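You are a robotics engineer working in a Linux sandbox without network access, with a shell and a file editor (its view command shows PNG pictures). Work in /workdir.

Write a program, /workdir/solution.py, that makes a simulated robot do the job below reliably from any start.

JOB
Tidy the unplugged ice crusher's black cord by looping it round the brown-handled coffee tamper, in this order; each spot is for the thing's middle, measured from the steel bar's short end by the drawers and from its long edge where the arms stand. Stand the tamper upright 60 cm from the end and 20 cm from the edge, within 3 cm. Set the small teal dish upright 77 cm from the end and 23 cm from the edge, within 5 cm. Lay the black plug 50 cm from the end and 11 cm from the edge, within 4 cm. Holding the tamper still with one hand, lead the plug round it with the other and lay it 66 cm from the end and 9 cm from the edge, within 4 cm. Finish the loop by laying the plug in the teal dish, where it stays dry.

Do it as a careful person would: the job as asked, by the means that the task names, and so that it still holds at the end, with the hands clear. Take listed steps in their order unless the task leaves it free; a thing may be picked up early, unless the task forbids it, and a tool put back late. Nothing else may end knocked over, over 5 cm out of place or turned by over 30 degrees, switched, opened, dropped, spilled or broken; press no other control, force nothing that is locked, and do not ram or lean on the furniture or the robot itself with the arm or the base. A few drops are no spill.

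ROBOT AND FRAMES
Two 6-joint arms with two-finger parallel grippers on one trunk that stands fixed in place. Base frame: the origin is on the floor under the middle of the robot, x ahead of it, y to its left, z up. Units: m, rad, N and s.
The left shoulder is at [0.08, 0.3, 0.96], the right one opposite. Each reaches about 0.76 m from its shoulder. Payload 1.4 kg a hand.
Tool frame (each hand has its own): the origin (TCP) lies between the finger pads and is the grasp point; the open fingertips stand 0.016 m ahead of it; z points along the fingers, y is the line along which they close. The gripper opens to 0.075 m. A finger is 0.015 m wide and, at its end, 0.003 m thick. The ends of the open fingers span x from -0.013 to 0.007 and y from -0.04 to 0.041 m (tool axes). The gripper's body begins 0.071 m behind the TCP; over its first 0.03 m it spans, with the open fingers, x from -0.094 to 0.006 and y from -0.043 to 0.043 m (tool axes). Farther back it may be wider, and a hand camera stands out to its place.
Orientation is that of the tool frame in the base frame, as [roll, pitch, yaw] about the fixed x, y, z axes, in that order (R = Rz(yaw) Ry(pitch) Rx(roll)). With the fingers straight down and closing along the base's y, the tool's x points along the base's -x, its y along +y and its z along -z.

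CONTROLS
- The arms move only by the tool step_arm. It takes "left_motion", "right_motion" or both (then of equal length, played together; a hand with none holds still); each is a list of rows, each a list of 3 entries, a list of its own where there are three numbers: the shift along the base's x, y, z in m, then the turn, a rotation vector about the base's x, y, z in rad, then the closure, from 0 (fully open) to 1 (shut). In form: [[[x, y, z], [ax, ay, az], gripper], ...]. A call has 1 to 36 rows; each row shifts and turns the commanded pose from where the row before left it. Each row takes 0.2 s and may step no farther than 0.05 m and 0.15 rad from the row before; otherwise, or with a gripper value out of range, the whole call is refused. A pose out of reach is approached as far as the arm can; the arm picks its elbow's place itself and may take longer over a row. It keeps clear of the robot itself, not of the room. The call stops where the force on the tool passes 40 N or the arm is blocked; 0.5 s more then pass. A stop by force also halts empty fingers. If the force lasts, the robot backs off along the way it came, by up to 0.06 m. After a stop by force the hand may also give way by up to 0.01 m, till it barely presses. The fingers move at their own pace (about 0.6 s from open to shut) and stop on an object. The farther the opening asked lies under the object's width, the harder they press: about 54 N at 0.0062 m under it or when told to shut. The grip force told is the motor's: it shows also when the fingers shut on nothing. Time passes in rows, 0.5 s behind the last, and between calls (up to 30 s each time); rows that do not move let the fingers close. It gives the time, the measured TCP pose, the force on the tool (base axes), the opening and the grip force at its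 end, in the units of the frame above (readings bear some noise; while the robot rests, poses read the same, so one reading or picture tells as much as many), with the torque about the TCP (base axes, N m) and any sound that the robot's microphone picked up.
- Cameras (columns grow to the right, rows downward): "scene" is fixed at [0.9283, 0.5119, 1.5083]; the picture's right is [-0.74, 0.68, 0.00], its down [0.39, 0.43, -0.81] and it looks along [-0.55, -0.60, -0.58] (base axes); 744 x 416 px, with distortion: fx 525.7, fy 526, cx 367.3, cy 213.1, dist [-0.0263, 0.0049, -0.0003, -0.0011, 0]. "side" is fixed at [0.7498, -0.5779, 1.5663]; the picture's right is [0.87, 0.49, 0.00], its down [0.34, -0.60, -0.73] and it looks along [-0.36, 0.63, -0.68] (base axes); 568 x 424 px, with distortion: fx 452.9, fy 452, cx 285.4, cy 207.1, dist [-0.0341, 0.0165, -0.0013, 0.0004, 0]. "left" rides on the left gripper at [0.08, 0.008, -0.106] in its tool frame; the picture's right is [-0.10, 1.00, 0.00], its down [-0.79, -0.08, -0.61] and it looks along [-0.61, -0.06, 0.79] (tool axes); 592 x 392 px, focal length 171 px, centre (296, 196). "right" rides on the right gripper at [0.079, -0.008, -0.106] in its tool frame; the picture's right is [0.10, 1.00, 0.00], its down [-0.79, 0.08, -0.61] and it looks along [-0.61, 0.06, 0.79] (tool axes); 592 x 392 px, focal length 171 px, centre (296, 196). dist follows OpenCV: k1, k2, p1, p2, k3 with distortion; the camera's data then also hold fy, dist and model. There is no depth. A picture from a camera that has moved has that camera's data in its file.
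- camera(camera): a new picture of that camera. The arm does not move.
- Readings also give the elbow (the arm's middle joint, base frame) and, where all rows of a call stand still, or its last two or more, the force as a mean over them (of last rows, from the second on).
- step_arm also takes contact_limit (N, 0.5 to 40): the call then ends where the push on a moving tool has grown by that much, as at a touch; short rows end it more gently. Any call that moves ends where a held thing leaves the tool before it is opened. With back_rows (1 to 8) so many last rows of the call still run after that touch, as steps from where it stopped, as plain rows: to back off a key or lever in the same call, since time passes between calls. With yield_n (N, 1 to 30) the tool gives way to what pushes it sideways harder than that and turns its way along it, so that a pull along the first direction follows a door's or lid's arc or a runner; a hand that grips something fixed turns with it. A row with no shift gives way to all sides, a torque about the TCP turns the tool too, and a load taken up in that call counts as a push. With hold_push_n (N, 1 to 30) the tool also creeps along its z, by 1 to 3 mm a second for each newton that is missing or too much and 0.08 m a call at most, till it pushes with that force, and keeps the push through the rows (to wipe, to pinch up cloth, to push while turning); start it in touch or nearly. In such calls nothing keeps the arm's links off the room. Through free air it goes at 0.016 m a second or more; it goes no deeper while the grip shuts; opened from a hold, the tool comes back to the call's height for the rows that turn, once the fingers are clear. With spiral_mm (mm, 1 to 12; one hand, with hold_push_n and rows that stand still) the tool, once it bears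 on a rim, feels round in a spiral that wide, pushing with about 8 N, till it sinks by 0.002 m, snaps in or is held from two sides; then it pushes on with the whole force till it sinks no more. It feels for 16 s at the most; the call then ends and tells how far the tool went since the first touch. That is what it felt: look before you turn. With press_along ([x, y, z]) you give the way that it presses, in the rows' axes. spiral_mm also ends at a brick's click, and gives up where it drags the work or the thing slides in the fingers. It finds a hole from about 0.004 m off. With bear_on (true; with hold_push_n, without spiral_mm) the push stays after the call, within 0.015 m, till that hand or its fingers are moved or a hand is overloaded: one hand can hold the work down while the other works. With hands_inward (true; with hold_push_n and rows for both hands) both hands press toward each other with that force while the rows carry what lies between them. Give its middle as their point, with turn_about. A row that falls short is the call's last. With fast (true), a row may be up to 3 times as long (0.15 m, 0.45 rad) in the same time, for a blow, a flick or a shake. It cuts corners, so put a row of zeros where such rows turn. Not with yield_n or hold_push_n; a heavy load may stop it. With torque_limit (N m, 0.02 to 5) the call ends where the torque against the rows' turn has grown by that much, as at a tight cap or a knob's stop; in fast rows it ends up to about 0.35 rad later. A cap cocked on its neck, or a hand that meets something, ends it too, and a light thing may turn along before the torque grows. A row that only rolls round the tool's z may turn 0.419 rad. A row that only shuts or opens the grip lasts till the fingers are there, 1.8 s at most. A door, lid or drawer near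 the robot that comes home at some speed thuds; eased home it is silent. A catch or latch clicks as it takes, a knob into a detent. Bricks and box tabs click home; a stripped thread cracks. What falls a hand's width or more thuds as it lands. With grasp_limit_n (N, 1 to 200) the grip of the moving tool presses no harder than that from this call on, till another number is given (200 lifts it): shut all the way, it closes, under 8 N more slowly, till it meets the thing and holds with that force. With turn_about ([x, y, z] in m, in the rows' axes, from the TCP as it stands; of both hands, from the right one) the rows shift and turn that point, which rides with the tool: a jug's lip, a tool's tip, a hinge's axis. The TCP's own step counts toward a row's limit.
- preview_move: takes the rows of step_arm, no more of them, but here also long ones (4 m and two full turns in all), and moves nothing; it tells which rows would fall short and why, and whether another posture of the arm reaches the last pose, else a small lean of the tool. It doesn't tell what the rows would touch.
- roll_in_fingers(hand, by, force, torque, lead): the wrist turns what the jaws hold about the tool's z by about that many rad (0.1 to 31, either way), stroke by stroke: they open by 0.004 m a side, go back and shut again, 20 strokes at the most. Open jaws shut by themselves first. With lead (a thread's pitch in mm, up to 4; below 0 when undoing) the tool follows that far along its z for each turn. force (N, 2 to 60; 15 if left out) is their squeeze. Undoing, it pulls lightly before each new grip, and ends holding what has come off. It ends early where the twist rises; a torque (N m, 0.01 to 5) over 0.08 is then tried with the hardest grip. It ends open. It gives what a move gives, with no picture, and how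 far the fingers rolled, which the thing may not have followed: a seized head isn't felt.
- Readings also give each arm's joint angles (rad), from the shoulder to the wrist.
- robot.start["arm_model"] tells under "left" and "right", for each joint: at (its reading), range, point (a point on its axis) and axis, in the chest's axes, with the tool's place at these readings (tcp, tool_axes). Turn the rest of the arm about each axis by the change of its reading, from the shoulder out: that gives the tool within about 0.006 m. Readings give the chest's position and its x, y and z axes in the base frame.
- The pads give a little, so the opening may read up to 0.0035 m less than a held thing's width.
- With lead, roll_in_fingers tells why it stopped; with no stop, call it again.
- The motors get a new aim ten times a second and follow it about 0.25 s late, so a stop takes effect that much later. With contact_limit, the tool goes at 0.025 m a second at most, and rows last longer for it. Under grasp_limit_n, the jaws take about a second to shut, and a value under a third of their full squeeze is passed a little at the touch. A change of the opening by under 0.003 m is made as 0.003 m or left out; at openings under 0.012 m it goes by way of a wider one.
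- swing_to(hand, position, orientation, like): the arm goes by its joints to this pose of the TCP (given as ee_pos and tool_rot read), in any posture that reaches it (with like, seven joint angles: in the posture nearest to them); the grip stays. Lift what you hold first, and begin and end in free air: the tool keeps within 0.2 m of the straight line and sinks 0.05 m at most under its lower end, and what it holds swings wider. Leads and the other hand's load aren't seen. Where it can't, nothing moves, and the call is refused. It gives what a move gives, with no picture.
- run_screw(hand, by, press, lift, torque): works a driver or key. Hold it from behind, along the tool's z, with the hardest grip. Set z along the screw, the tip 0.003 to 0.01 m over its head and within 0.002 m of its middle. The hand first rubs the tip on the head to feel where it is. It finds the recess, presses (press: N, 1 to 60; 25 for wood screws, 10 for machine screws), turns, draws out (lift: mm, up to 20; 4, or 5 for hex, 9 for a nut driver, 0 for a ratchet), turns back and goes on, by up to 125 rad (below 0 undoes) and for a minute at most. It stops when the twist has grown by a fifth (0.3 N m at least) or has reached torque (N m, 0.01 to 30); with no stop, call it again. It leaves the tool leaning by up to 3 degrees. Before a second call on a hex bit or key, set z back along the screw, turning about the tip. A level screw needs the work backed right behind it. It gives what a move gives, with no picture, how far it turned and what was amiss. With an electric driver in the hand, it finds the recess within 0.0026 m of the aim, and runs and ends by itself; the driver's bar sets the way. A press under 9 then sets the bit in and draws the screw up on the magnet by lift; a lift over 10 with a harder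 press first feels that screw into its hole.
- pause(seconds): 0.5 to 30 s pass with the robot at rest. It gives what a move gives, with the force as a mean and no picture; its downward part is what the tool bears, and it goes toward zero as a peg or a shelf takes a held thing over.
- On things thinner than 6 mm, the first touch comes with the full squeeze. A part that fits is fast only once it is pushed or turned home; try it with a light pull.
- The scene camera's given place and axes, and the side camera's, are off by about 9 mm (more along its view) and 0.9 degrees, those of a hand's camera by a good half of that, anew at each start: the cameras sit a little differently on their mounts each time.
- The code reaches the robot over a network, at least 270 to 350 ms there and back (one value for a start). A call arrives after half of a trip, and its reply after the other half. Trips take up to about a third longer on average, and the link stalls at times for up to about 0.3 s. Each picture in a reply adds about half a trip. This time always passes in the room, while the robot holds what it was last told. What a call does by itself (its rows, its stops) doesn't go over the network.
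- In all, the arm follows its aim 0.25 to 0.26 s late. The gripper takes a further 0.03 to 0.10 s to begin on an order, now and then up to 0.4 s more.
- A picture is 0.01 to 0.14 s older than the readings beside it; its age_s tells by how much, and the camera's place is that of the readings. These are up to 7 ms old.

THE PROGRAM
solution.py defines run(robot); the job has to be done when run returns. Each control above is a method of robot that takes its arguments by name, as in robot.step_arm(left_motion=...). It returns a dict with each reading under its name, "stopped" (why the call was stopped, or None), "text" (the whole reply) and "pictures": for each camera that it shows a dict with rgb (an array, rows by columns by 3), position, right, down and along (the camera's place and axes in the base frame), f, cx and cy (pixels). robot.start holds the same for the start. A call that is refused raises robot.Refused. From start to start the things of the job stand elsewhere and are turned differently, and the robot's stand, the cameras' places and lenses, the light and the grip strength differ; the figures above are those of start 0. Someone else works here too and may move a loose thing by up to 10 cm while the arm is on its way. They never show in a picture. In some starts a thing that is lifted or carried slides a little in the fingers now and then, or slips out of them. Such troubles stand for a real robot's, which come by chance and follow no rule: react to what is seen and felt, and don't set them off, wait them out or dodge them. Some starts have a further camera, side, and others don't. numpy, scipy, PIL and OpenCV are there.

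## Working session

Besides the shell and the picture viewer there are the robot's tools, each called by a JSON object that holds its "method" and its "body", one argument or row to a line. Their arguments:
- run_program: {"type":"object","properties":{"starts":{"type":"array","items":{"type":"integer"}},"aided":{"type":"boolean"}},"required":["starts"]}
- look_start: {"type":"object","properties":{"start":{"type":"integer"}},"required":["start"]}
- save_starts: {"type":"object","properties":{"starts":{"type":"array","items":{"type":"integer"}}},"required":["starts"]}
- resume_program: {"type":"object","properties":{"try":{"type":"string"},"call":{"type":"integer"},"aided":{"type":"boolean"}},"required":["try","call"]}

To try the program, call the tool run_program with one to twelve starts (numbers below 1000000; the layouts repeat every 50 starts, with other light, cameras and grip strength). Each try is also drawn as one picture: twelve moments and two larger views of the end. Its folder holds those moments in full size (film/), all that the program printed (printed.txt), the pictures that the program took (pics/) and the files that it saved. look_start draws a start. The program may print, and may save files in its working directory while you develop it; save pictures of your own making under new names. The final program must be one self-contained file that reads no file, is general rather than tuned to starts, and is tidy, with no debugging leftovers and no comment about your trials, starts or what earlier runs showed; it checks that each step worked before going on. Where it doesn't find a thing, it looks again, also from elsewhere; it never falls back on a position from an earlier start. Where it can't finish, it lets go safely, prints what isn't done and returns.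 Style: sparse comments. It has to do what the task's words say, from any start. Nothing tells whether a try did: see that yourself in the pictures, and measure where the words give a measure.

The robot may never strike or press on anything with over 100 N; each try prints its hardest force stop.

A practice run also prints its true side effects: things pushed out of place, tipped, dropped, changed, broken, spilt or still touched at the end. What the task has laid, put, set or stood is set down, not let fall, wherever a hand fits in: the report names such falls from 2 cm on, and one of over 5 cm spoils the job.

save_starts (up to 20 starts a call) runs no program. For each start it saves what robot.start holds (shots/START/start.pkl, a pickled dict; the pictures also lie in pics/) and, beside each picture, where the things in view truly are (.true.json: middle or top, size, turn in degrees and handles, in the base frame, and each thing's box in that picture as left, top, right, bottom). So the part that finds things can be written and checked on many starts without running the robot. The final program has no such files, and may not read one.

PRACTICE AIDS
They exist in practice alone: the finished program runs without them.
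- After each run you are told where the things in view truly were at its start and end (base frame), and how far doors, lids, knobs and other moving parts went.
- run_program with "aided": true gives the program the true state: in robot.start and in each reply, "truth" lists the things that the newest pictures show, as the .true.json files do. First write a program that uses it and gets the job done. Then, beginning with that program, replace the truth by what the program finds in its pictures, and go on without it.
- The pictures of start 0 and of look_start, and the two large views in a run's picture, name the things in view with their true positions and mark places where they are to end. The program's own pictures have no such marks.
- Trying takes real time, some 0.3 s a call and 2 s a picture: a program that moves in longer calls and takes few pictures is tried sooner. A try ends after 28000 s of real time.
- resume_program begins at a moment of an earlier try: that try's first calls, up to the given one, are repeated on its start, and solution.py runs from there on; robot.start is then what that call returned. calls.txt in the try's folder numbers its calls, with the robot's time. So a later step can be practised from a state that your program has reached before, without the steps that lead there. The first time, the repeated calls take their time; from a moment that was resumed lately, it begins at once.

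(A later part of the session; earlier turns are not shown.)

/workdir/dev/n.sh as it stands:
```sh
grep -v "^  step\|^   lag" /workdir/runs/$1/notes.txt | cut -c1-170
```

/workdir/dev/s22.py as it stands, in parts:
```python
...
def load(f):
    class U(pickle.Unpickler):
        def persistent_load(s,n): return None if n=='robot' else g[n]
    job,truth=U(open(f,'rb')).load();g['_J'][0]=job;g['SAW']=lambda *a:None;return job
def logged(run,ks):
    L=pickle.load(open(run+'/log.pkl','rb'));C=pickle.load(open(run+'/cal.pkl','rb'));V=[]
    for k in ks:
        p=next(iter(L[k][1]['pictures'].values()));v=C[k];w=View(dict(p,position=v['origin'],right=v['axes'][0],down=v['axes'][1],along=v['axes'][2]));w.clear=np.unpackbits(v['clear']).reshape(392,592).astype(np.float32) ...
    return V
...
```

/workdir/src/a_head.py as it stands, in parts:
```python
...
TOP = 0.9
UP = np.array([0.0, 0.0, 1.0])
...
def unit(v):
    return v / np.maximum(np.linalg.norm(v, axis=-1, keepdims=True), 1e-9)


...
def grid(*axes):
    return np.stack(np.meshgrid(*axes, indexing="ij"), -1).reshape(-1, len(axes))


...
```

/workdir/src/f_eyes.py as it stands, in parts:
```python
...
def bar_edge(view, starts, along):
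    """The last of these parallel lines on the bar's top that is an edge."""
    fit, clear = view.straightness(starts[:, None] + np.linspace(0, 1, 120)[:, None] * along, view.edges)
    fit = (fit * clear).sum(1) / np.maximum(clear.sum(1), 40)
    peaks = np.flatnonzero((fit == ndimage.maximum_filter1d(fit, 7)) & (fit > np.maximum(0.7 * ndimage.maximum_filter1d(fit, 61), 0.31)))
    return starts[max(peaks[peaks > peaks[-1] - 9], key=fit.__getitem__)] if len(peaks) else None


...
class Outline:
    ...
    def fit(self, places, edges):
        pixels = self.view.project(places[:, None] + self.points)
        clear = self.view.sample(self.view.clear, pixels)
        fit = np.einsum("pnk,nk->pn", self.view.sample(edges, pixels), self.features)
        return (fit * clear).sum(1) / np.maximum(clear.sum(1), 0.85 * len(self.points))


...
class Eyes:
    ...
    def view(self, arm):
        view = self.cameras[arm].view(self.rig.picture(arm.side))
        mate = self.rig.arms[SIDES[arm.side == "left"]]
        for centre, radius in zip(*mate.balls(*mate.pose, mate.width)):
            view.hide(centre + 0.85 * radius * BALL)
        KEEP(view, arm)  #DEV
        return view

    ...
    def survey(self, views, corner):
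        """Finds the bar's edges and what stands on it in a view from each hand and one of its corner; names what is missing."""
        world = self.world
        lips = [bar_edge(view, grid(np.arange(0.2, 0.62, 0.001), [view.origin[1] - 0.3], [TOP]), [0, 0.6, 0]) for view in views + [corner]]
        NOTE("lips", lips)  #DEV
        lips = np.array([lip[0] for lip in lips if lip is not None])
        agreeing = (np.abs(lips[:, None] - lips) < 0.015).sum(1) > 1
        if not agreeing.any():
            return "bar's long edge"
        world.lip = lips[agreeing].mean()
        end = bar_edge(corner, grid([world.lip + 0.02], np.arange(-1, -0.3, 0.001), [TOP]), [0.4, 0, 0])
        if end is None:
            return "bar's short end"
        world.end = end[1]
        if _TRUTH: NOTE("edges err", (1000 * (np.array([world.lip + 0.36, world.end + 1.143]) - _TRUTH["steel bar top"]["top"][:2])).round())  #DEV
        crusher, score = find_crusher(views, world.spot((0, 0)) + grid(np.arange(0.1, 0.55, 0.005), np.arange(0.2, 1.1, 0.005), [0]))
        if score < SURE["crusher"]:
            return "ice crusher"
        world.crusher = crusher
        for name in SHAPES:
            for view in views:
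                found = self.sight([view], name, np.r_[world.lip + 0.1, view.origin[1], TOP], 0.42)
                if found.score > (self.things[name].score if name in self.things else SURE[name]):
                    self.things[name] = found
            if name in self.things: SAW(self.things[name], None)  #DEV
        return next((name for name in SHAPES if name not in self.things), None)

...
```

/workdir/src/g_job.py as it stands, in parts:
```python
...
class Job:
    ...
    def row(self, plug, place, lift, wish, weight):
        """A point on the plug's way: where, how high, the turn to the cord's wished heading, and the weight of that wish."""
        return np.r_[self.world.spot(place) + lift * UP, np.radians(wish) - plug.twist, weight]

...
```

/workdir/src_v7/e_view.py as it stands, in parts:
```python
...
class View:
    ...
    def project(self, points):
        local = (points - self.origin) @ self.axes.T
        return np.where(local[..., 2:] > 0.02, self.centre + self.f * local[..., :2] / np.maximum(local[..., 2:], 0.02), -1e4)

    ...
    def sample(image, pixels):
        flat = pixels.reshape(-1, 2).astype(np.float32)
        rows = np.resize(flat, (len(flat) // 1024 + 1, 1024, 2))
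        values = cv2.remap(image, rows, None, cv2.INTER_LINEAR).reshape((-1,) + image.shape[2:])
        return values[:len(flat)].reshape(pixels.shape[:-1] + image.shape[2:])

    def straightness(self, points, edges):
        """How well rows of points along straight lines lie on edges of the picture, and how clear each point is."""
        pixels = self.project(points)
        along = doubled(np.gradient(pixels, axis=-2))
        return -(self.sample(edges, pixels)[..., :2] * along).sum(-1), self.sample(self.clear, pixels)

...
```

{"method": "run_program", "body": {
  "starts": [242,247,248,249,250,260,263,267],
  "aided": true
}}

```text
start 242: the program ran to its end; ended at 497 s after 255 calls; force stops 0; side effects: none; picture: runs/041_start242/film.png
truly, at the start (base frame, m): coffee tamper middle [0.473, 0.023, 0.944], turned -47.0 degrees; steel bar top top [0.73, 0.5, 0.9], turned -90.0 degrees; olive dish middle [0.604, 0.247, 0.918], turned 84.0 degrees; ice crusher plug middle [0.51, -0.287, 0.921], turned 75.0 degrees; copper jigger middle [0.45, -0.35, 0.943], turned 90.0 degrees; spoon drawer middle [0.573, -0.35, 0.722], slid to 0.0 (shut 0.0, open 0.46); juice carton middle [0.465, 0.288, 0.596], turned -92.0 degrees; juice carton middle [0.462, 0.378, 0.596], turned -89.0 degrees; juice carton middle [0.462, 0.171, 0.596], turned -93.0 degrees; ice crusher cord middle [0.663, -0.237, 0.916]; juice cupboard door middle [0.36, 0.189, 0.474], turned to 0.0 degrees (shut 0.0, open 105.0)
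truly, at the end (base frame, m): coffee tamper middle [0.565, -0.039, 0.944], turned -48.0 degrees; steel bar top top [0.73, 0.5, 0.9], turned -90.0 degrees; olive dish middle [0.582, 0.138, 0.918], turned 90.0 degrees; ice crusher plug middle [0.584, 0.129, 0.926], turned -24.0 degrees; copper jigger middle [0.45, -0.35, 0.943], turned 90.0 degrees; ice crusher cord middle [0.565, -0.052, 0.919]; teaspoon middle [0.442, -0.225, 0.692], turned -78.0 degrees
truly, parts that move: spoon drawer slides from 0 (shut) to 460 (open) mm: 0 at the start, 0 to 0 on the way, 0 at the end; juice cupboard door turns from 0 (shut) to 105 (open) degrees: 0 at the start, 0 to 0 on the way, 0 at the end; ice crusher hopper drawer slides from 0 (shut) to 170 (open) mm: 0 at the start, 0 to 0 on the way, 0 at the end
start [158 353] th -15 true [155 356  21]
hand0 [107 714] th -73 true [101 715  21]
carry d pose is now the measured one
bend [ 78 689] th -77 true [ 78 695  21]
carry d pose is now the measured one
arch [203 491] 30
arch [217 582] 36
S3 [119 507] th -65 true [112 507  21]
S4 [ 94 660] th -82 true [ 92 664  21]
S5 [224 780] th -116 true [229 772  26] tamper [210 604] dish [227 781]

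start 247: the program ran to its end; ended at 482 s after 254 calls; force stops 0; side effects: none; picture: runs/041_start247/film.png
truly, at the start (base frame, m): coffee tamper middle [0.475, -0.086, 0.944], turned -7.0 degrees; steel bar top top [0.78, 0.4, 0.9], turned -90.0 degrees; olive dish middle [0.651, 0.18, 0.918], turned -110.0 degrees; ice crusher plug middle [0.633, -0.216, 0.921], turned -74.0 degrees; copper jigger middle [0.5, -0.45, 0.943], turned 90.0 degrees; ice crusher cord middle [0.601, -0.168, 0.916]; spoon drawer middle [0.623, -0.45, 0.722], slid to 0.0 (shut 0.0, open 0.46); ice maker flap middle [0.391, 0.615, 0.671], turned to -0.0 degrees (shut 0.0, open 95.0)
truly, at the end (base frame, m): coffee tamper middle [0.611, -0.145, 0.944], turned -14.0 degrees; steel bar top top [0.78, 0.4, 0.9], turned -90.0 degrees; olive dish middle [0.636, 0.045, 0.918], turned -107.0 degrees; ice crusher plug middle [0.634, 0.046, 0.926], turned -68.0 degrees; copper jigger middle [0.5, -0.45, 0.943], turned 90.0 degrees; ice crusher cord middle [0.625, -0.145, 0.923]; lid middle [0.512, 0.278, 0.711], turned -89.0 degrees
truly, parts that move: spoon drawer slides from 0 (shut) to 460 (open) mm: 0 at the start, 0 to 0 on the way, 0 at the end; ice maker flap turns from 0 (shut) to 95 (open) degrees: -0 at the start, -0 to -0 on the way, -0 at the end; ice crusher hopper drawer slides from 0 (shut) to 170 (open) mm: 0 at the start, 0 to 0 on the way, 0 at the end; ice crusher switch turns from 0 (shut) to 44 (open) degrees: -0 at the start, -0 to -0 on the way, -0 at the end
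start [232 527] th 192 true [228 527  21]
hand0 [ 65 769] th -29 true [ 62 768  20]
bend [ 75 609] th -78 true [ 74 611  19]
arch [231 600] 56
S3 [111 492] th -58 true [108 493  19]
S4 [ 76 663] th -75 true [ 76 665  19]
S5 [228 782] th -97 true [229 789  26] tamper [206 598] dish [231 788]

start 248: the program ran to its end; ended at 455 s after 240 calls; force stops 0; side effects: none; picture: runs/041_start248/film.png
truly, at the start (base frame, m): coffee tamper middle [0.503, 0.015, 0.944], turned -64.0 degrees; steel bar top top [0.73, 0.45, 0.9], turned -90.0 degrees; olive dish middle [0.638, 0.215, 0.918], turned 62.0 degrees; ice crusher plug middle [0.525, -0.343, 0.921], turned 12.0 degrees; copper jigger middle [0.45, -0.4, 0.943], turned 90.0 degrees; ice crusher cord middle [0.63, -0.308, 0.914]; spoon drawer middle [0.573, -0.4, 0.722], slid to 0.0 (shut 0.0, open 0.46); juice carton middle [0.462, 0.328, 0.596], turned -89.0 degrees; juice carton middle [0.465, 0.238, 0.596], turned -92.0 degrees; ice maker flap middle [0.341, 0.665, 0.671], turned to -0.0 degrees (shut 0.0, open 95.0); juice cupboard door middle [0.36, 0.139, 0.474], turned to 0.0 degrees (shut 0.0, open 105.0)
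truly, at the end (base frame, m): coffee tamper middle [0.557, -0.1, 0.944], turned -65.0 degrees; steel bar top top [0.73, 0.45, 0.9], turned -90.0 degrees; olive dish middle [0.573, 0.078, 0.918], turned 57.0 degrees; ice crusher plug middle [0.57, 0.075, 0.925], turned -35.0 degrees; copper jigger middle [0.45, -0.4, 0.943], turned 90.0 degrees; ice crusher cord middle [0.548, -0.091, 0.923]; teaspoon middle [0.442, -0.275, 0.692], turned -78.0 degrees
truly, parts that move: spoon drawer slides from 0 (shut) to 460 (open) mm: 0 at the start, 0 to 0 on the way, 0 at the end; ice maker flap turns from 0 (shut) to 95 (open) degrees: -0 at the start, -0 to -0 on the way, -0 at the end; juice cupboard door turns from 0 (shut) to 105 (open) degrees: 0 at the start, 0 to 0 on the way, 0 at the end; ice crusher hopper drawer slides from 0 (shut) to 170 (open) mm: 0 at the start, 0 to 0 on the way, 0 at the end; napkin drawer slides from 0 (shut) to 460 (open) mm: 0 at the start, 0 to 0 on the way, 0 at the end
start [171 348] th -76 true [170 350  21]
hand0 [ 87 724] th -86 true [ 81 726  21]
bend [ 88 582] th -91 true [ 85 582  21]
arch [199 596] 42
S3 [112 492] th -79 true [113 492  21]
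S4 [ 80 654] th -90 true [ 72 653  21]
S5 [222 777] th -107 true [215 768  25] tamper [202 593] dish [218 771]

start 249: the program ran to its end; ended at 548 s after 299 calls; force stops 0; side effects: none; picture: runs/041_start249/film.png
truly, at the start (base frame, m): coffee tamper middle [0.403, 0.155, 0.944], turned 98.0 degrees; steel bar top top [0.68, 0.45, 0.9], turned -90.0 degrees; olive dish middle [0.596, 0.309, 0.918], turned -121.0 degrees; ice crusher plug middle [0.434, -0.289, 0.921], turned -119.0 degrees; copper jigger middle [0.4, -0.4, 0.943], turned 90.0 degrees; lid middle [0.412, 0.328, 0.711], turned -89.0 degrees; fork middle [0.404, -0.513, 0.696], turned -108.0 degrees; ice crusher cord middle [0.469, -0.156, 0.914]; teaspoon middle [0.392, -0.275, 0.692], turned -78.0 degrees; spoon drawer middle [0.523, -0.4, 0.722], slid to 0.0 (shut 0.0, open 0.46)
truly, at the end (base frame, m): coffee tamper middle [0.511, -0.109, 0.944], turned 109.0 degrees; steel bar top top [0.68, 0.45, 0.9], turned -90.0 degrees; olive dish middle [0.535, 0.064, 0.918], turned -127.0 degrees; ice crusher plug middle [0.529, 0.066, 0.924], turned -46.0 degrees; copper jigger middle [0.4, -0.4, 0.943], turned 90.0 degrees; ice crusher cord middle [0.509, -0.1, 0.922]; teaspoon middle [0.392, -0.275, 0.692], turned -78.0 degrees; spoon drawer middle [0.523, -0.4, 0.722], slid to 0.0 (shut 0.0, open 0.46)
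truly, parts that move: spoon drawer slides from 0 (shut) to 460 (open) mm: 0 at the start, 0 to 0 on the way, 0 at the end; ice crusher hopper drawer slides from 0 (shut) to 170 (open) mm: 0 at the start, 0 to 0 on the way, 0 at the end; ice crusher switch turns from 0 (shut) to 44 (open) degrees: -0 at the start, -0 to -0 on the way, -0 at the end
start [129 421] th 151 true [129 404  21]
hand0 [ 45 748] th -1 true [ 47 734  21]
bend [ 68 604] th -67 true [ 68 589  20]
carry d pose is now the measured one
carry d pose is now the measured one
carry d pose is now the measured one
missed S4 0.0
arch [210 606] 44
S3 [106 492] th -50 true [105 475  20]
S4 [ 82 668] th -81 true [ 78 650  19]
S5 [231 780] th -124 true [224 759  24] tamper [206 584] dish [230 757]

start 250: the program ran to its end; ended at 472 s after 256 calls; force stops 0; side effects: none; picture: runs/041_start250/film.png
truly, at the start (base frame, m): coffee tamper middle [0.514, -0.041, 0.944], turned 91.0 degrees; steel bar top top [0.83, 0.45, 0.9], turned -90.0 degrees; olive dish middle [0.598, 0.223, 0.918], turned -88.0 degrees; ice crusher plug middle [0.594, -0.268, 0.921], turned 154.0 degrees; copper jigger middle [0.55, -0.4, 0.943], turned 90.0 degrees; ice crusher cord middle [0.671, -0.119, 0.913]; spoon drawer middle [0.673, -0.4, 0.722], slid to 0.0 (shut 0.0, open 0.46); juice carton middle [0.562, 0.328, 0.596], turned -89.0 degrees; juice carton middle [0.565, 0.238, 0.596], turned -92.0 degrees; ice maker flap middle [0.441, 0.665, 0.671], turned to -0.0 degrees (shut 0.0, open 95.0); juice cupboard door middle [0.46, 0.139, 0.474], turned to 0.0 degrees (shut 0.0, open 105.0)
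truly, at the end (base frame, m): coffee tamper middle [0.662, -0.093, 0.944], turned 91.0 degrees; steel bar top top [0.83, 0.45, 0.9], turned -90.0 degrees; olive dish middle [0.7, 0.072, 0.918], turned -151.0 degrees; ice crusher plug middle [0.693, 0.071, 0.924], turned -68.0 degrees; copper jigger middle [0.55, -0.4, 0.943], turned 90.0 degrees
truly, parts that move: spoon drawer slides from 0 (shut) to 460 (open) mm: 0 at the start, 0 to 0 on the way, 0 at the end; ice maker flap turns from 0 (shut) to 95 (open) degrees: -0 at the start, -0 to -0 on the way, -0 at the end; juice cupboard door turns from 0 (shut) to 105 (open) degrees: 0 at the start, 0 to 0 on the way, 0 at the end; ice crusher hopper drawer slides from 0 (shut) to 170 (open) mm: 0 at the start, 0 to 0 on the way, 0 at the end; napkin drawer slides from 0 (shut) to 460 (open) mm: 0 at the start, 0 to 0 on the way, 0 at the end
start [140 420] th 65 true [139 425  21]
hand0 [ 47 736] th -7 true [ 48 746  21]
missed bend 0.0
bend [ 67 560] th -80 true [ 67 567  21]
arch [212 610] 62
S3 [ 92 488] th -55 true [ 93 496  21]
S4 [ 84 657] th -90 true [ 83 663  21]
S5 [232 769] th -106 true [238 764  24] tamper [207 600] dish [245 765]

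start 260: the program ran to its end; ended at 527 s after 277 calls; force stops 0; side effects: none; picture: runs/041_start260/film.png
truly, at the start (base frame, m): coffee tamper middle [0.483, 0.141, 0.944], turned -159.0 degrees; steel bar top top [0.78, 0.45, 0.9], turned -90.0 degrees; olive dish middle [0.548, 0.298, 0.918], turned -54.0 degrees; ice crusher plug middle [0.675, -0.264, 0.921], turned -111.0 degrees; copper jigger middle [0.5, -0.4, 0.943], turned 90.0 degrees; ice crusher cord middle [0.617, -0.153, 0.915]; spoon drawer middle [0.623, -0.4, 0.722], slid to 0.0 (shut 0.0, open 0.46); ice maker flap middle [0.391, 0.665, 0.671], turned to -0.0 degrees (shut 0.0, open 95.0)
truly, at the end (base frame, m): coffee tamper middle [0.608, -0.097, 0.944], turned 177.0 degrees; steel bar top top [0.78, 0.45, 0.9], turned -90.0 degrees; olive dish middle [0.63, 0.091, 0.918], turned -49.0 degrees; ice crusher plug middle [0.629, 0.092, 0.926], turned -94.0 degrees; copper jigger middle [0.5, -0.4, 0.943], turned 90.0 degrees; ice crusher cord middle [0.616, -0.081, 0.944]; lid middle [0.515, 0.238, 0.711], turned -92.0 degrees
truly, parts that move: spoon drawer slides from 0 (shut) to 460 (open) mm: 0 at the start, 0 to 0 on the way, 0 at the end; ice maker flap turns from 0 (shut) to 95 (open) degrees: -0 at the start, -0 to -0 on the way, -0 at the end; ice crusher hopper drawer slides from 0 (shut) to 170 (open) mm: 0 at the start, 0 to 0 on the way, 0 at the end
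start [274 420] th 157 true [270 429  21]
hand0 [ 62 738] th 56 true [ 61 744  21]
bend [ 84 598] th -81 true [ 84 605  18]
missed S4 0.0
missed S4 0.0
arch [215 605] 82
S3 [120 478] th -57 true [115 487  18]
S4 [ 83 653] th -87 true [ 80 658  18]
S5 [229 780] th -119 true [224 785  26] tamper [203 596] dish [225 784]

start 263: the program ran to its end; ended at 669 s after 362 calls; force stops 0; side effects: none; picture: runs/041_start263/film.png
truly, at the start (base frame, m): coffee tamper middle [0.454, -0.014, 0.944], turned -166.0 degrees; steel bar top top [0.73, 0.45, 0.9], turned -90.0 degrees; olive dish middle [0.459, 0.226, 0.918], turned -86.0 degrees; ice crusher plug middle [0.578, -0.263, 0.921], turned 135.0 degrees; copper jigger middle [0.45, -0.4, 0.943], turned 90.0 degrees; spoon drawer middle [0.573, -0.4, 0.722], slid to 0.0 (shut 0.0, open 0.46); juice carton middle [0.462, 0.328, 0.596], turned -89.0 degrees; juice carton middle [0.465, 0.238, 0.596], turned -92.0 degrees; ice crusher cord middle [0.617, -0.126, 0.916]; juice carton middle [0.462, 0.121, 0.596], turned -93.0 degrees; ice maker flap middle [0.341, 0.665, 0.671], turned to -0.0 degrees (shut 0.0, open 95.0); juice cupboard door middle [0.36, 0.139, 0.474], turned to 0.0 degrees (shut 0.0, open 105.0)
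truly, at the end (base frame, m): coffee tamper middle [0.566, -0.096, 0.944], turned -167.0 degrees; steel bar top top [0.73, 0.45, 0.9], turned -90.0 degrees; olive dish middle [0.584, 0.092, 0.918], turned -79.0 degrees; ice crusher plug middle [0.578, 0.1, 0.926], turned -104.0 degrees; copper jigger middle [0.45, -0.4, 0.943], turned 90.0 degrees; ice crusher cord middle [0.564, -0.074, 0.936]; teaspoon middle [0.442, -0.275, 0.692], turned -78.0 degrees
truly, parts that move: spoon drawer slides from 0 (shut) to 460 (open) mm: 0 at the start, 0 to 0 on the way, 0 at the end; ice maker flap turns from 0 (shut) to 95 (open) degrees: -0 at the start, -0 to -0 on the way, -0 at the end; juice cupboard door turns from 0 (shut) to 105 (open) degrees: 0 at the start, 0 to 0 on the way, 0 at the end; ice crusher hopper drawer slides from 0 (shut) to 170 (open) mm: 0 at the start, 0 to 0 on the way, 0 at the end; napkin drawer slides from 0 (shut) to 460 (open) mm: 0 at the start, 0 to 0 on the way, 0 at the end
start [225 426] th 44 true [223 430  21]
hand0 [ 59 749] th -32 true [ 57 750  21]
bend [ 79 597] th -46 true [ 79 603  25]
carry d pose is now the measured one
carry d pose is now the measured one
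arch [203 619] 62
S3 [112 510] th -31 true [112 515  27]
S4 [ 82 660] th -60 true [ 82 664  24]
S5 [226 780] th -117 true [223 793  26] tamper [211 597] dish [229 785]

start 267: the program ran to its end; ended at 758 s after 356 calls; force stops 0; side effects: none; picture: runs/041_start267/film.png
truly, at the start (base frame, m): coffee tamper middle [0.484, -0.064, 0.944], turned -87.0 degrees; steel bar top top [0.73, 0.4, 0.9], turned -90.0 degrees; olive dish middle [0.625, 0.174, 0.918], turned 30.0 degrees; ice crusher plug middle [0.561, -0.307, 0.921], turned -11.0 degrees; copper jigger middle [0.45, -0.45, 0.943], turned 90.0 degrees; ice crusher cord middle [0.632, -0.333, 0.914]; juice carton middle [0.462, 0.278, 0.596], turned -89.0 degrees; spoon drawer middle [0.573, -0.45, 0.722], slid to 0.0 (shut 0.0, open 0.46); juice carton middle [0.465, 0.188, 0.596], turned -92.0 degrees; ice maker flap middle [0.341, 0.615, 0.671], turned to -0.0 degrees (shut 0.0, open 95.0); juice carton middle [0.462, 0.071, 0.596], turned -93.0 degrees
truly, at the end (base frame, m): coffee tamper middle [0.555, -0.152, 0.944], turned -87.0 degrees; steel bar top top [0.73, 0.4, 0.9], turned -90.0 degrees; olive dish middle [0.583, 0.031, 0.918], turned 25.0 degrees; ice crusher plug middle [0.592, 0.03, 0.934], turned 141.0 degrees; copper jigger middle [0.45, -0.45, 0.943], turned 90.0 degrees; ice crusher cord middle [0.559, -0.13, 0.952]; teaspoon middle [0.442, -0.325, 0.692], turned -78.0 degrees
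truly, parts that move: spoon drawer slides from 0 (shut) to 460 (open) mm: 0 at the start, 0 to 0 on the way, 0 at the end; ice maker flap turns from 0 (shut) to 95 (open) degrees: -0 at the start, -0 to -0 on the way, -0 at the end; ice crusher hopper drawer slides from 0 (shut) to 170 (open) mm: 0 at the start, 0 to 0 on the way, 0 at the end; napkin drawer slides from 0 (shut) to 460 (open) mm: 0 at the start, 0 to 0 on the way, 0 at the end
start [207 438] th -104 true [206 436  21]
hand0 [108 683] th -87 true [107 679  21]
Stopped: the left hand can't move the plug
start [264 631] th 285 true [107 679  21]
hand0 [ 90 718] th 102 true [ 89 713  21]
hand1 [ 43 761] th -12 true [ 42 756  19]
bend [ 94 608] th -90 true [ 91 604  21]
arch [207 611] 92
S3 [123 498] th -72 true [116 492  21]
S4 [114 662] th -101 true [111 658  22]
S5 [230 779] th -101 true [237 773  34] tamper [200 591] dish [228 774]
```

```bash
cd /workdir; grep -h "edges err" runs/0{28,29,30,31,32,34,35,40,41}_*/notes.txt | tr -d '\n' | sed 's/edges err//g'; echo; sh dev/n.sh 041_start249 | head -8; sh dev/n.sh 041_start249 | grep offset; echo 267; sh dev/n.sh 041_start267 | grep -v "^twists\|^bite" | sed -n '/== hand0/,/== hand1/p' | cut -c1-100 | uniq -c | head -50
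```

```text
 [1. 1.] [1. 0.] [-0.  3.] [3. 3.] [-0.  3.] [-1.  1.] [1. 3.] [-2.  1.] [ 1. -1.] [2. 4.] [0. 3.] [ 1. -2.] [1. 2.] [1. 3.] [ 0. -1.] [1. 4.] [1. 3.] [-2. -1.] [2. 3.] [-1.  0.] [1. 4.] [1. 3.] [-1.  3.] [1. 5.] [1. 0.] [-2.  2.] [0. 0.] [0. 6.] [-0.  4.] [2. 5.] [2. 2.] [2. 2.] [ 0. -2.] [4. 0.] [2. 5.] [2. 6.] [3. 3.] [ 1. -2.] [1. 1.] [2. 1.] [-0. -3.] [1. 4.] [0. 7.] [-2.  0.] [1. 5.] [1. 0.] [-1.  2.] [  0. -15.] [2. 2.] [-1.  4.] [2. 2.] [ 0. -2.] [ 1. -2.]
lips [array([ 0.318     , -0.01911899,  0.9       ]), array([ 0.321     , -0.60774557,  0.9       ]), array([ 0.322     , -0.68923244,  0.9       ])]
edges err [  0. -15.]
saw 3 tamper 0.52 [ 99 862] was None  err [ 1. -1.]
saw 3 dish 0.33 [ 294 1017] was None  err [ 4. -0.]
saw 3 jigger 0.57 [ 95 310] was None  err [0. 2.]
== start call 8
saw 6 plug 0.44 [129 421] was None 151 err [1. 2.]
cord 0.61 156 plug 151
offset [ 0.001 -0.001  0.   ]
267
      1 == hand0 call 35
      8 way fails
      1 plan plug right 0.708 tilt 16.0 y [ 0.932 -0.234  0.275]
      1 saw 12 plug 0.5 [206 439] was [207 438] -101 err [0. 1.]
      1 saw 15 plug 0.23 [ 31 727] was [ 61 751] -83 err [-75.  46.]
      1 overhang 0.25 [0.015 0.224]
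      1 saw 16 plug 0.28 [109 682] was [ 61 751] -93 err [3. 1.]
      1 overhang 0.25 [0.015 0.668]
      1 saw 17 plug 0.34 [108 682] was [ 61 751] -89 err [1. 1.]
      1 saw 19 plug 0.51 [108 683] was [108 682] -87 err [1. 2.]
      1 cord 0.64 -92 plug -87
      1 saw 19 plug 0.51 [108 683] was None -87 err [1. 2.]
      1 hand0 [108 683] th -87 true [107 679  21]
      1 poke [30. 45.] 0.013
      1 poke [10. 36.] 0.012
      1 == bend call 68
      1 poke [30. 45.] 0.013
      1 poke [10. 36.] 0.012
      1 plan plug left 0.84 tilt 56.0 y [ 0.993  0.12  -0.023]
      1 saw 21 plug 0.5 [110 665] was [108 683] -85 err [  3. -16.]
      1 lips [array([ 0.369     , -0.02182691,  0.9       ]), array([ 0.372     , -0.60798371,  0.9       ])
      1 edges err [ 1. -2.]
      1 saw 24 tamper 0.4 [136 918] was None  err [-1.  1.]
      1 saw 24 dish 0.4 [269 918] was None  err [-0. -1.]
      1 saw 24 jigger 0.54 [ 98 293] was None  err [ 4. -2.]
      1 == start call 79
      1 saw 27 plug 0.27 [305 669] was None -71 err [199. -12.]
      1 saw 28 plug 0.31 [266 636] was None 244 err [160. -45.]
      1 cord 0.46 300 plug 244
      1 saw 28 plug 0.31 [266 636] was None 244 err [160. -45.]
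      1 start [264 631] th 285 true [107 679  21]
      1 == park call 90
      1 == hand0 call 90
      8 way fails
      1 plan plug right 29.688 tilt 52.0 y [-0.503  0.799  0.33 ]
      1 saw 30 plug 0.27 [269 602] was [264 631] 270 err [163. -79.]
      1 overhang 0.25 [0.015 0.22 ]
      1 saw 31 plug 0.22 [301 640] was [264 631] 296 err [195. -41.]
      1 overhang 0.25 [0.015 0.22 ]
      1 saw 32 plug 0.23 [306 550] was [264 631] 285 err [ 200. -131.]
      1 overhang 0.25 [0.015 0.22 ]
      1 saw 33 plug 0.35 [107 680] was [264 631] 270 err [ 0. -1.]
      1 plan plug right 4.943 tilt 16.0 y [-0.994  0.024 -0.11 ]
      1 saw 34 plug 0.53 [106 681] was [107 680] 271 err [-0. -0.]
      1 saw 37 plug 0.35 [ 90 715] was [ 80 733] 111 err [1. 0.]
      1 saw 39 plug 0.5 [ 92 718] was [ 90 715] 105 err [3. 3.]
      1 cord 0.27 -44 plug 105
      1 saw 39 plug 0.5 [ 92 718] was None 105 err [3. 3.]
      1 saw 40 plug 0.47 [ 94 718] was [ 92 718] 105 err [6. 3.]
      1 cord 0.07 324 plug 105
```

```bash
cd /workdir; cat > dev/s26.py <<'E'
from s22 import *
import glob
ims=[]
for name in sys.argv[1:]:
    run=glob.glob('/workdir/runs/'+name)[0];v=logged(run,(3,))[0];L=pickle.load(open(run+'/log.pkl','rb'));c=[t['top'] for e in L for t in e[1].get('truth') or [] if t['name']=='steel bar top'][0]
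    lip,end=c[0]-.36,c[1]-1.143
    ys=np.arange(end-.05,end+.05,.001);st=grid([lip+.02],ys,[TOP]);fit,clear=v.straightness(st[:,None]+np.linspace(0,1,120)[:,None]*[.4,0,0],v.edges);fit=(fit*clear).sum(1)/np.maximum(clear.sum(1),40)
    print(name,v.origin.round(3),round(end,3),' '.join('%d:%d'%(round((y-end)*1000),100*f) for y,f in zip(ys[::2],fit[::2]) if f>.15))
    im=(255*(v.rgb/255.)**.7).astype(np.uint8)
    for q in v.project(np.c_[np.linspace(lip,lip+.4,12),np.full(12,end),np.full(12,TOP)]): cv2.circle(im,tuple(q.round().astype(int)),1,(0,255,0),-1)
    ims.append(im[::-1,::-1])
cv2.imwrite('/workdir/view/m.png',np.hstack(ims[:2])[...,::-1])
E
python3 dev/s26.py 041_start249 041_start248 041_start250 041_start260
```

```text
041_start249 [ 0.411 -0.389  1.189] -0.693 -18:16 -16:30 -14:29 -2:20 0:29 2:26 4:17
041_start248 [ 0.408 -0.393  1.186] -0.693 -18:21 -16:29 -14:24 -2:24 0:47 2:59 4:52 6:33 8:15 14:17 16:25 18:26 20:19
041_start250 [ 0.411 -0.397  1.186] -0.693 -18:22 -16:22 -2:24 0:48 2:62 4:54 6:32 16:20 18:21 20:15
041_start260 [ 0.404 -0.402  1.181] -0.693 -20:16 -18:25 -16:23 0:20 2:42 4:56 6:51 8:37 10:20 16:16 18:26 20:27 22:20
```

View /workdir/view/m.png

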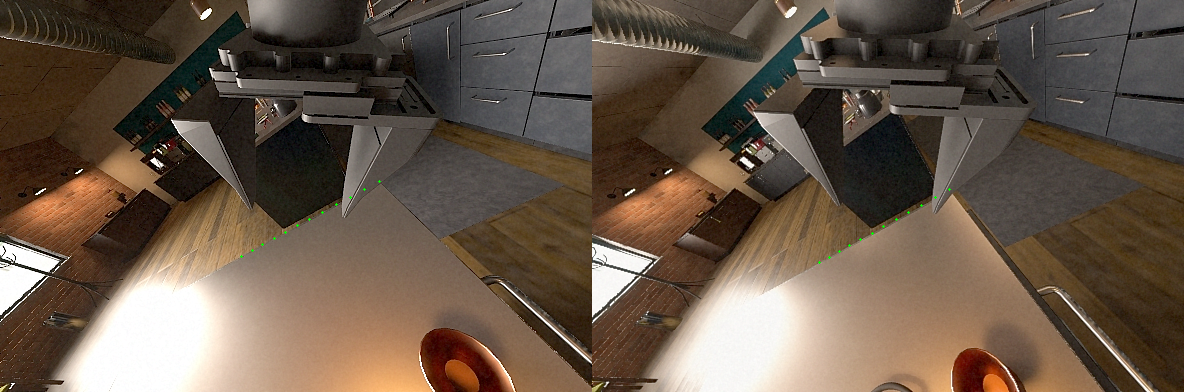

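```bash
cd /workdir; cat > dev/s27.py <<'E'
from s22 import *
import glob
def refine(view,at,along,span):
    across=unit(np.cross(UP,along));offs=np.arange(-span,span+.0005,.001)
    P=view.project(at+offs[:,None,None]*across+np.linspace(0,1,120)[:,None]*along)
    sh=view.sample(view.shade,P);cl=view.sample(view.clear,P).min(0)
    step=(np.linalg.norm(sh[4:]-sh[:-4],axis=-1)*cl).sum(1)
    return at+offs[2+step.argmax()]*across
E0=[];E1=[]
for run in sorted(glob.glob('/workdir/runs/02[6-9]*')+glob.glob('/workdir/runs/03[01245]*')+glob.glob('/workdir/runs/04*')):
    try: V=logged(run,(1,2,3))
    except Exception: continue
    L=pickle.load(open(run+'/log.pkl','rb'));c=[t['top'] for e in L for t in e[1].get('truth') or [] if t['name']=='steel bar top'][0];lip,end=c[0]-.36,c[1]-1.143
    e=bar_edge(V[2],grid([lip+.02],np.arange(-1,-.3,.001),[TOP]),[.4,0,0])
    l=[(v,bar_edge(v,grid(np.arange(.2,.62,.001),[v.origin[1]-.3],[TOP]),[0,.6,0])) for v in V]
    if e is None: print(run,'none');continue
    E0.append([e[1]-end]+[np.nan if a is None else a[0]-lip for v,a in l]);E1.append([refine(V[2],e,np.array([.4,0,0]),.024)[1]-end]+[np.nan if a is None else refine(v,a,np.array([0,.6,0]),.024)[0]-lip for v,a in l])
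for E in(E0,E1): E=1000*np.array(E);print(len(E),np.nanmean(E,0).round(1),np.nanstd(E,0).round(1),np.nanmin(E,0).round(),np.nanmax(E,0).round(),np.isnan(E).sum(0))
E
python3 dev/s27.py;  SC=.72 python3 dev/saw.py 041_start267 26-28 3
```

```text
61 [ 2.   0.  -0.1  2. ] [3.8 3.3 2.5 2.1] [-15. -15. -10.  -2.] [14.  3.  8. 10.] [0 0 2 0]
61 [0.3 0.8 0.7 2. ] [6.4 1.8 3.2 2.7] [-22.  -6.  -2. -11.] [14.  3. 23. 10.] [0 0 2 0]
```

View /workdir/view/m.png

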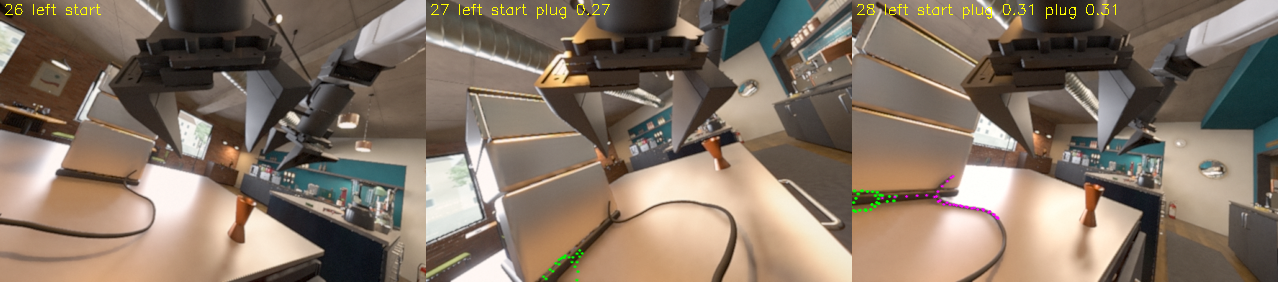

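```bash
cd /workdir; cat > dev/s28.py <<'E'
from s22 import *
import glob
R=[]
for run in sorted(glob.glob('/workdir/runs/02[6-9]*')+glob.glob('/workdir/runs/03[01245]*')+glob.glob('/workdir/runs/04*')):
    try: v=logged(run,(3,))[0]
    except Exception: continue
    L=pickle.load(open(run+'/log.pkl','rb'));c=[t['top'] for e in L for t in e[1].get('truth') or [] if t['name']=='steel bar top'][0];lip,end=c[0]-.36,c[1]-1.143
    ys=np.arange(-1,-.3,.001);d=(ys-end)*1000
    dx,dy=cv2.Sobel(v.shade,-1,1,0)/8,cv2.Sobel(v.shade,-1,0,1)/8;xx,yy,xy=(dx*dx).mean(2),(dy*dy).mean(2),(dx*dy).mean(2)
    plain=np.dstack([xx-yy,2*xy])/(cv2.dilate(xx+yy,np.ones((5,5)))+.022**2)[...,None];row=[]
    for E in(v.edges,plain):
        fit,clear=v.straightness(grid([lip+.02],ys,[TOP])[:,None]+np.linspace(0,1,120)[:,None]*[.4,0,0],E);fit=(fit*clear).sum(1)/np.maximum(clear.sum(1),40)
        m=abs(d)<11;row+=[d[m][fit[m].argmax()],100*fit[m].max(),100*fit[(d<-11)&(d>-30)].max(),100*fit[(d>13)&(d<30)].max(),100*fit[d>30].max()]
    R.append(row)
    if row[1]<40 or abs(row[0])>6 or row[4]>20: print(run[-12:],np.round(row).astype(int))
R=np.array(R);print(R.mean(0).round(1),R.min(0).round(),R.max(0).round(),sep='\n')
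E
python3 dev/s28.py
```

```text
026_start151 [10 47  5 67 39 10 58  3 76  8]
026_start152 [10 25  0 62 31 10 38 -2 72 12]
027_start153 [ 6 40  0 17  1  5 52  1  3  3]
027_start162 [ 6 46 30 20  4  6 61 31 16  0]
028_start221 [-1 32 -2  6  2 -1 40  0 -5  4]
032_start225 [ 3 36 -3 11  1  3 45 -2  2  3]
032_start230 [ 0 36 32 10  4  1 47 34  2  4]
034_start231 [ 6 38 -3 14  1  5 48  1 -1  5]
034_start233 [ 6 53 26 19  4  5 66 28  6  1]
035_start233 [ 6 53 25 18  3  5 65 28  7  1]
040_start243 [ 7 45 32 21  4  8 66 38 27  3]
041_start249 [ 0 29 32 14  3  1 44 37  0  5]
[ 2.2 57.8 17.8 31.1  5.1  2.1 68.4 14.5  8.3  7.1]
[-3. 25. -4.  6.  1. -3. 38. -5. -5.  0.]
[10. 75. 34. 67. 39. 10. 83. 38. 76. 22.]
```

```bash
cd /workdir && ls && wc -l src/*.py dev/devlog* dev/devtail* && cat build.sh && cat src/a_head.py src/b_world.py
```

```text
build.sh
dev
notes.txt
pics
runs
shots
solution.py
src
src_v1
src_v2
src_v3
src_v4
src_v5
src_v6
src_v7
start0
summ.py
view
    73 src/a_head.py
   108 src/b_world.py
   120 src/c_arm.py
   436 src/d_plan.py
   160 src/e_view.py
   477 src/f_eyes.py
   553 src/g_job.py
    46 dev/devlog.py
    12 dev/devtail.py
  1985 total
cat src/a_head.py dev/devlog.py src/b_world.py src/c_arm.py src/d_plan.py src/e_view.py src/f_eyes.py src/g_job.py dev/devtail.py > solution.py
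"""Loop the ice crusher's cord round the tamper and lay its plug in the dish."""
import copy
import re
from contextlib import suppress
from dataclasses import dataclass, field, replace

import cv2
import numpy as np
from scipy import ndimage
from scipy.spatial import distance
from scipy.spatial.transform import Rotation

TOP = 0.9
UP = np.array([0.0, 0.0, 1.0])
OPEN = 0.075
SIDES = ("left", "right")

# Spots as (from the long edge, from the short end).
TAMPER_SPOT, DISH_SPOT = (0.20, 0.60), (0.23, 0.77)
FIRST_SPOT, SECOND_SPOT = (0.11, 0.50), (0.09, 0.66)
# The bar's fronts stand 2 cm proud of its top; spots are measured from between the two.
PROUD = 0.015


class Trouble(Exception):
    pass


class NoMove(Trouble):
    pass


def unit(v):
    return v / np.maximum(np.linalg.norm(v, axis=-1, keepdims=True), 1e-9)


def wrap(angle):
    return (angle + np.pi) % (2 * np.pi) - np.pi


def turn(vector):
    vector = np.asarray(vector, float)
    return Rotation.from_rotvec(vector.reshape(-1, 3)).as_matrix().reshape(vector.shape + (3,))


def yawed(angle):
    return turn(np.multiply.outer(angle, UP))


def heading(angle):
    return np.stack([np.cos(angle), np.sin(angle), np.zeros_like(angle)], -1)


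def apply(R, v):
    return np.einsum("...ij,...j->...i", R, v)


def pointing(azimuth, tilt):
    """Tool axes with the fingers tilted from straight down toward an azimuth, closing level."""
    return yawed(azimuth) @ turn(np.multiply.outer(tilt, [0, -1, 0])) @ np.diag([-1.0, 1, -1])


def bearing(v):
    return np.arctan2(v[..., 1], v[..., 0])


def grid(*axes):
    return np.stack(np.meshgrid(*axes, indexing="ij"), -1).reshape(-1, len(axes))


def apart(a, b):
    return np.linalg.norm((np.asarray(a) - b)[..., :2], axis=-1)


# ---------------------------------------------------------------- what stands on the bar

# Radius and height (the jigger's with a berth); width in the grip, and the opening that lets go.
SIZES = {"tamper": (0.0275, 0.088, 0.036, OPEN), "dish": (0.045, 0.037, 0.004, 0.035),
         "plug": (0.027, 0.045, 0.036, 0.06), "cord": (0.027, 0.045, 0.005, 0.04), "jigger": (0.04, 0.102, 0, 0)}
CRUSHER = np.array([0.25, 0.19, 0.32])
DISH_FLOOR = 0.007
# The cord's length, where it leaves the crusher's front, and how far from the plug's middle it ends.
CORD, OUTLET, RELIEF = 0.415, np.array([-0.01, -0.07, 0.05]), 0.031
LINKS = 34


def winding(course):
    """How far a course has turned, seen from above, since it left the crusher."""
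    return np.unwrap(np.r_[0, bearing(course[:-1] - course[1:])])[-1]


@dataclass
class Thing:
    name: str
    at: np.ndarray
    score: float = 1.0
    middle: np.ndarray = None
    axes: np.ndarray = None
    twist: float = None
    bite: int = None

    def __post_init__(self):
        self.radius, self.height, self.held, self.release = SIZES[self.name]

    @property
    def centre(self):
        return self.at if self.middle is None else self.middle

    @property
    def righting(self):
        """The turn that brings the plug's sleeve down if it points upward, so that the cord stays low."""
        sleeve = -UP if self.bite else -self.axes[:, 1]
        return 1.4 * max(np.arcsin(sleeve[2]) - 0.2, 0) * unit(np.cross(UP, sleeve))


@dataclass
class World:
    lip: float = 0.3
    end: float = None
    crusher: np.ndarray = None
    things: dict = field(default_factory=dict)
    cord: np.ndarray = None
    straightened: bool = False
    misses: list = field(default_factory=list)

    def spot(self, measures):
        return np.array([self.lip - PROUD + measures[0], self.end + measures[1], TOP])

    def measures(self, at):
        return (at - self.spot((0, 0)))[..., :2]

    @property
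    def anchor(self):
        return self.crusher + OUTLET

    def tethered(self, plug, at, spins):
        """The nearest places that the cord lets the plug have after these turns, held by itself or at a bite of the cord."""
        end, length = RELIEF * heading(plug.twist), CORD
        if plug.bite:
            end, length = self.cord[plug.bite] - plug.at, CORD * plug.bite / LINKS
        out = (at + yawed(spins) @ end - self.anchor) * [1, 1, 0]
        bend = np.abs(plug.twist + spins - bearing(-out))
        reach = length - 0.016 - 0.022 * (bend - np.sin(bend)) - 0.02 * np.maximum(bend - 2.6, 0)
        return at - unit(out) * np.maximum(apart(out, 0) - reach, 0)[:, None]

    def room(self, centres, radii, touching=(), exempt=0):
        """Distance of balls from the things; the first `exempt` balls may touch those named."""
        room = np.full(centres.shape[:-1], 0.1)
        for thing in self.things.values():
            gap = np.hypot(np.maximum(apart(centres, thing.at) - thing.radius, 0),
                           np.maximum(centres[..., 2] - thing.at[2] - thing.height, 0)) - radii
            if thing.name in touching:
                gap[..., :exempt] = 0.1
                gap += 0.01
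            room = np.minimum(room, gap)
        return room if self.crusher is None else np.minimum(room, self.off_crusher(centres) - radii)

    def off_crusher(self, points):
        outside = np.abs(points - self.crusher - CRUSHER * [0.5, 0, 0.5]) - CRUSHER / 2
        return np.linalg.norm(np.maximum(outside, 0), axis=-1)

    def free(self, thing, at):
        """Whether a thing can be set down at a place."""
        return at[0] > self.lip + thing.radius and all(
            apart(at, other.at) > thing.radius + other.radius for other in self.things.values() if other.name != thing.name)

    def sweep(self, thing, track, into=()):
        """A cost for carrying a thing's foot along this track."""
        cost = 0.0
        for other in self.things.values():
            if other.name not in (thing.name, *into):
                gap = apart(track, other.at) - thing.radius - other.radius
                gap = np.maximum(gap, track[:, 2] - other.at[2] - other.height)
                if gap.min() < min(0.004, gap[0] - 0.002, gap[-1] - 0.002):
                    return np.inf
                cost += 6 * (np.maximum(1 - gap / 0.03, 0) ** 2).mean()
        return cost

    def wrapped(self, at):
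        """The angle by which the cord goes round a place, on its side toward the short end first."""
        return -wrap(np.diff(bearing(self.cord - at))).sum()
```

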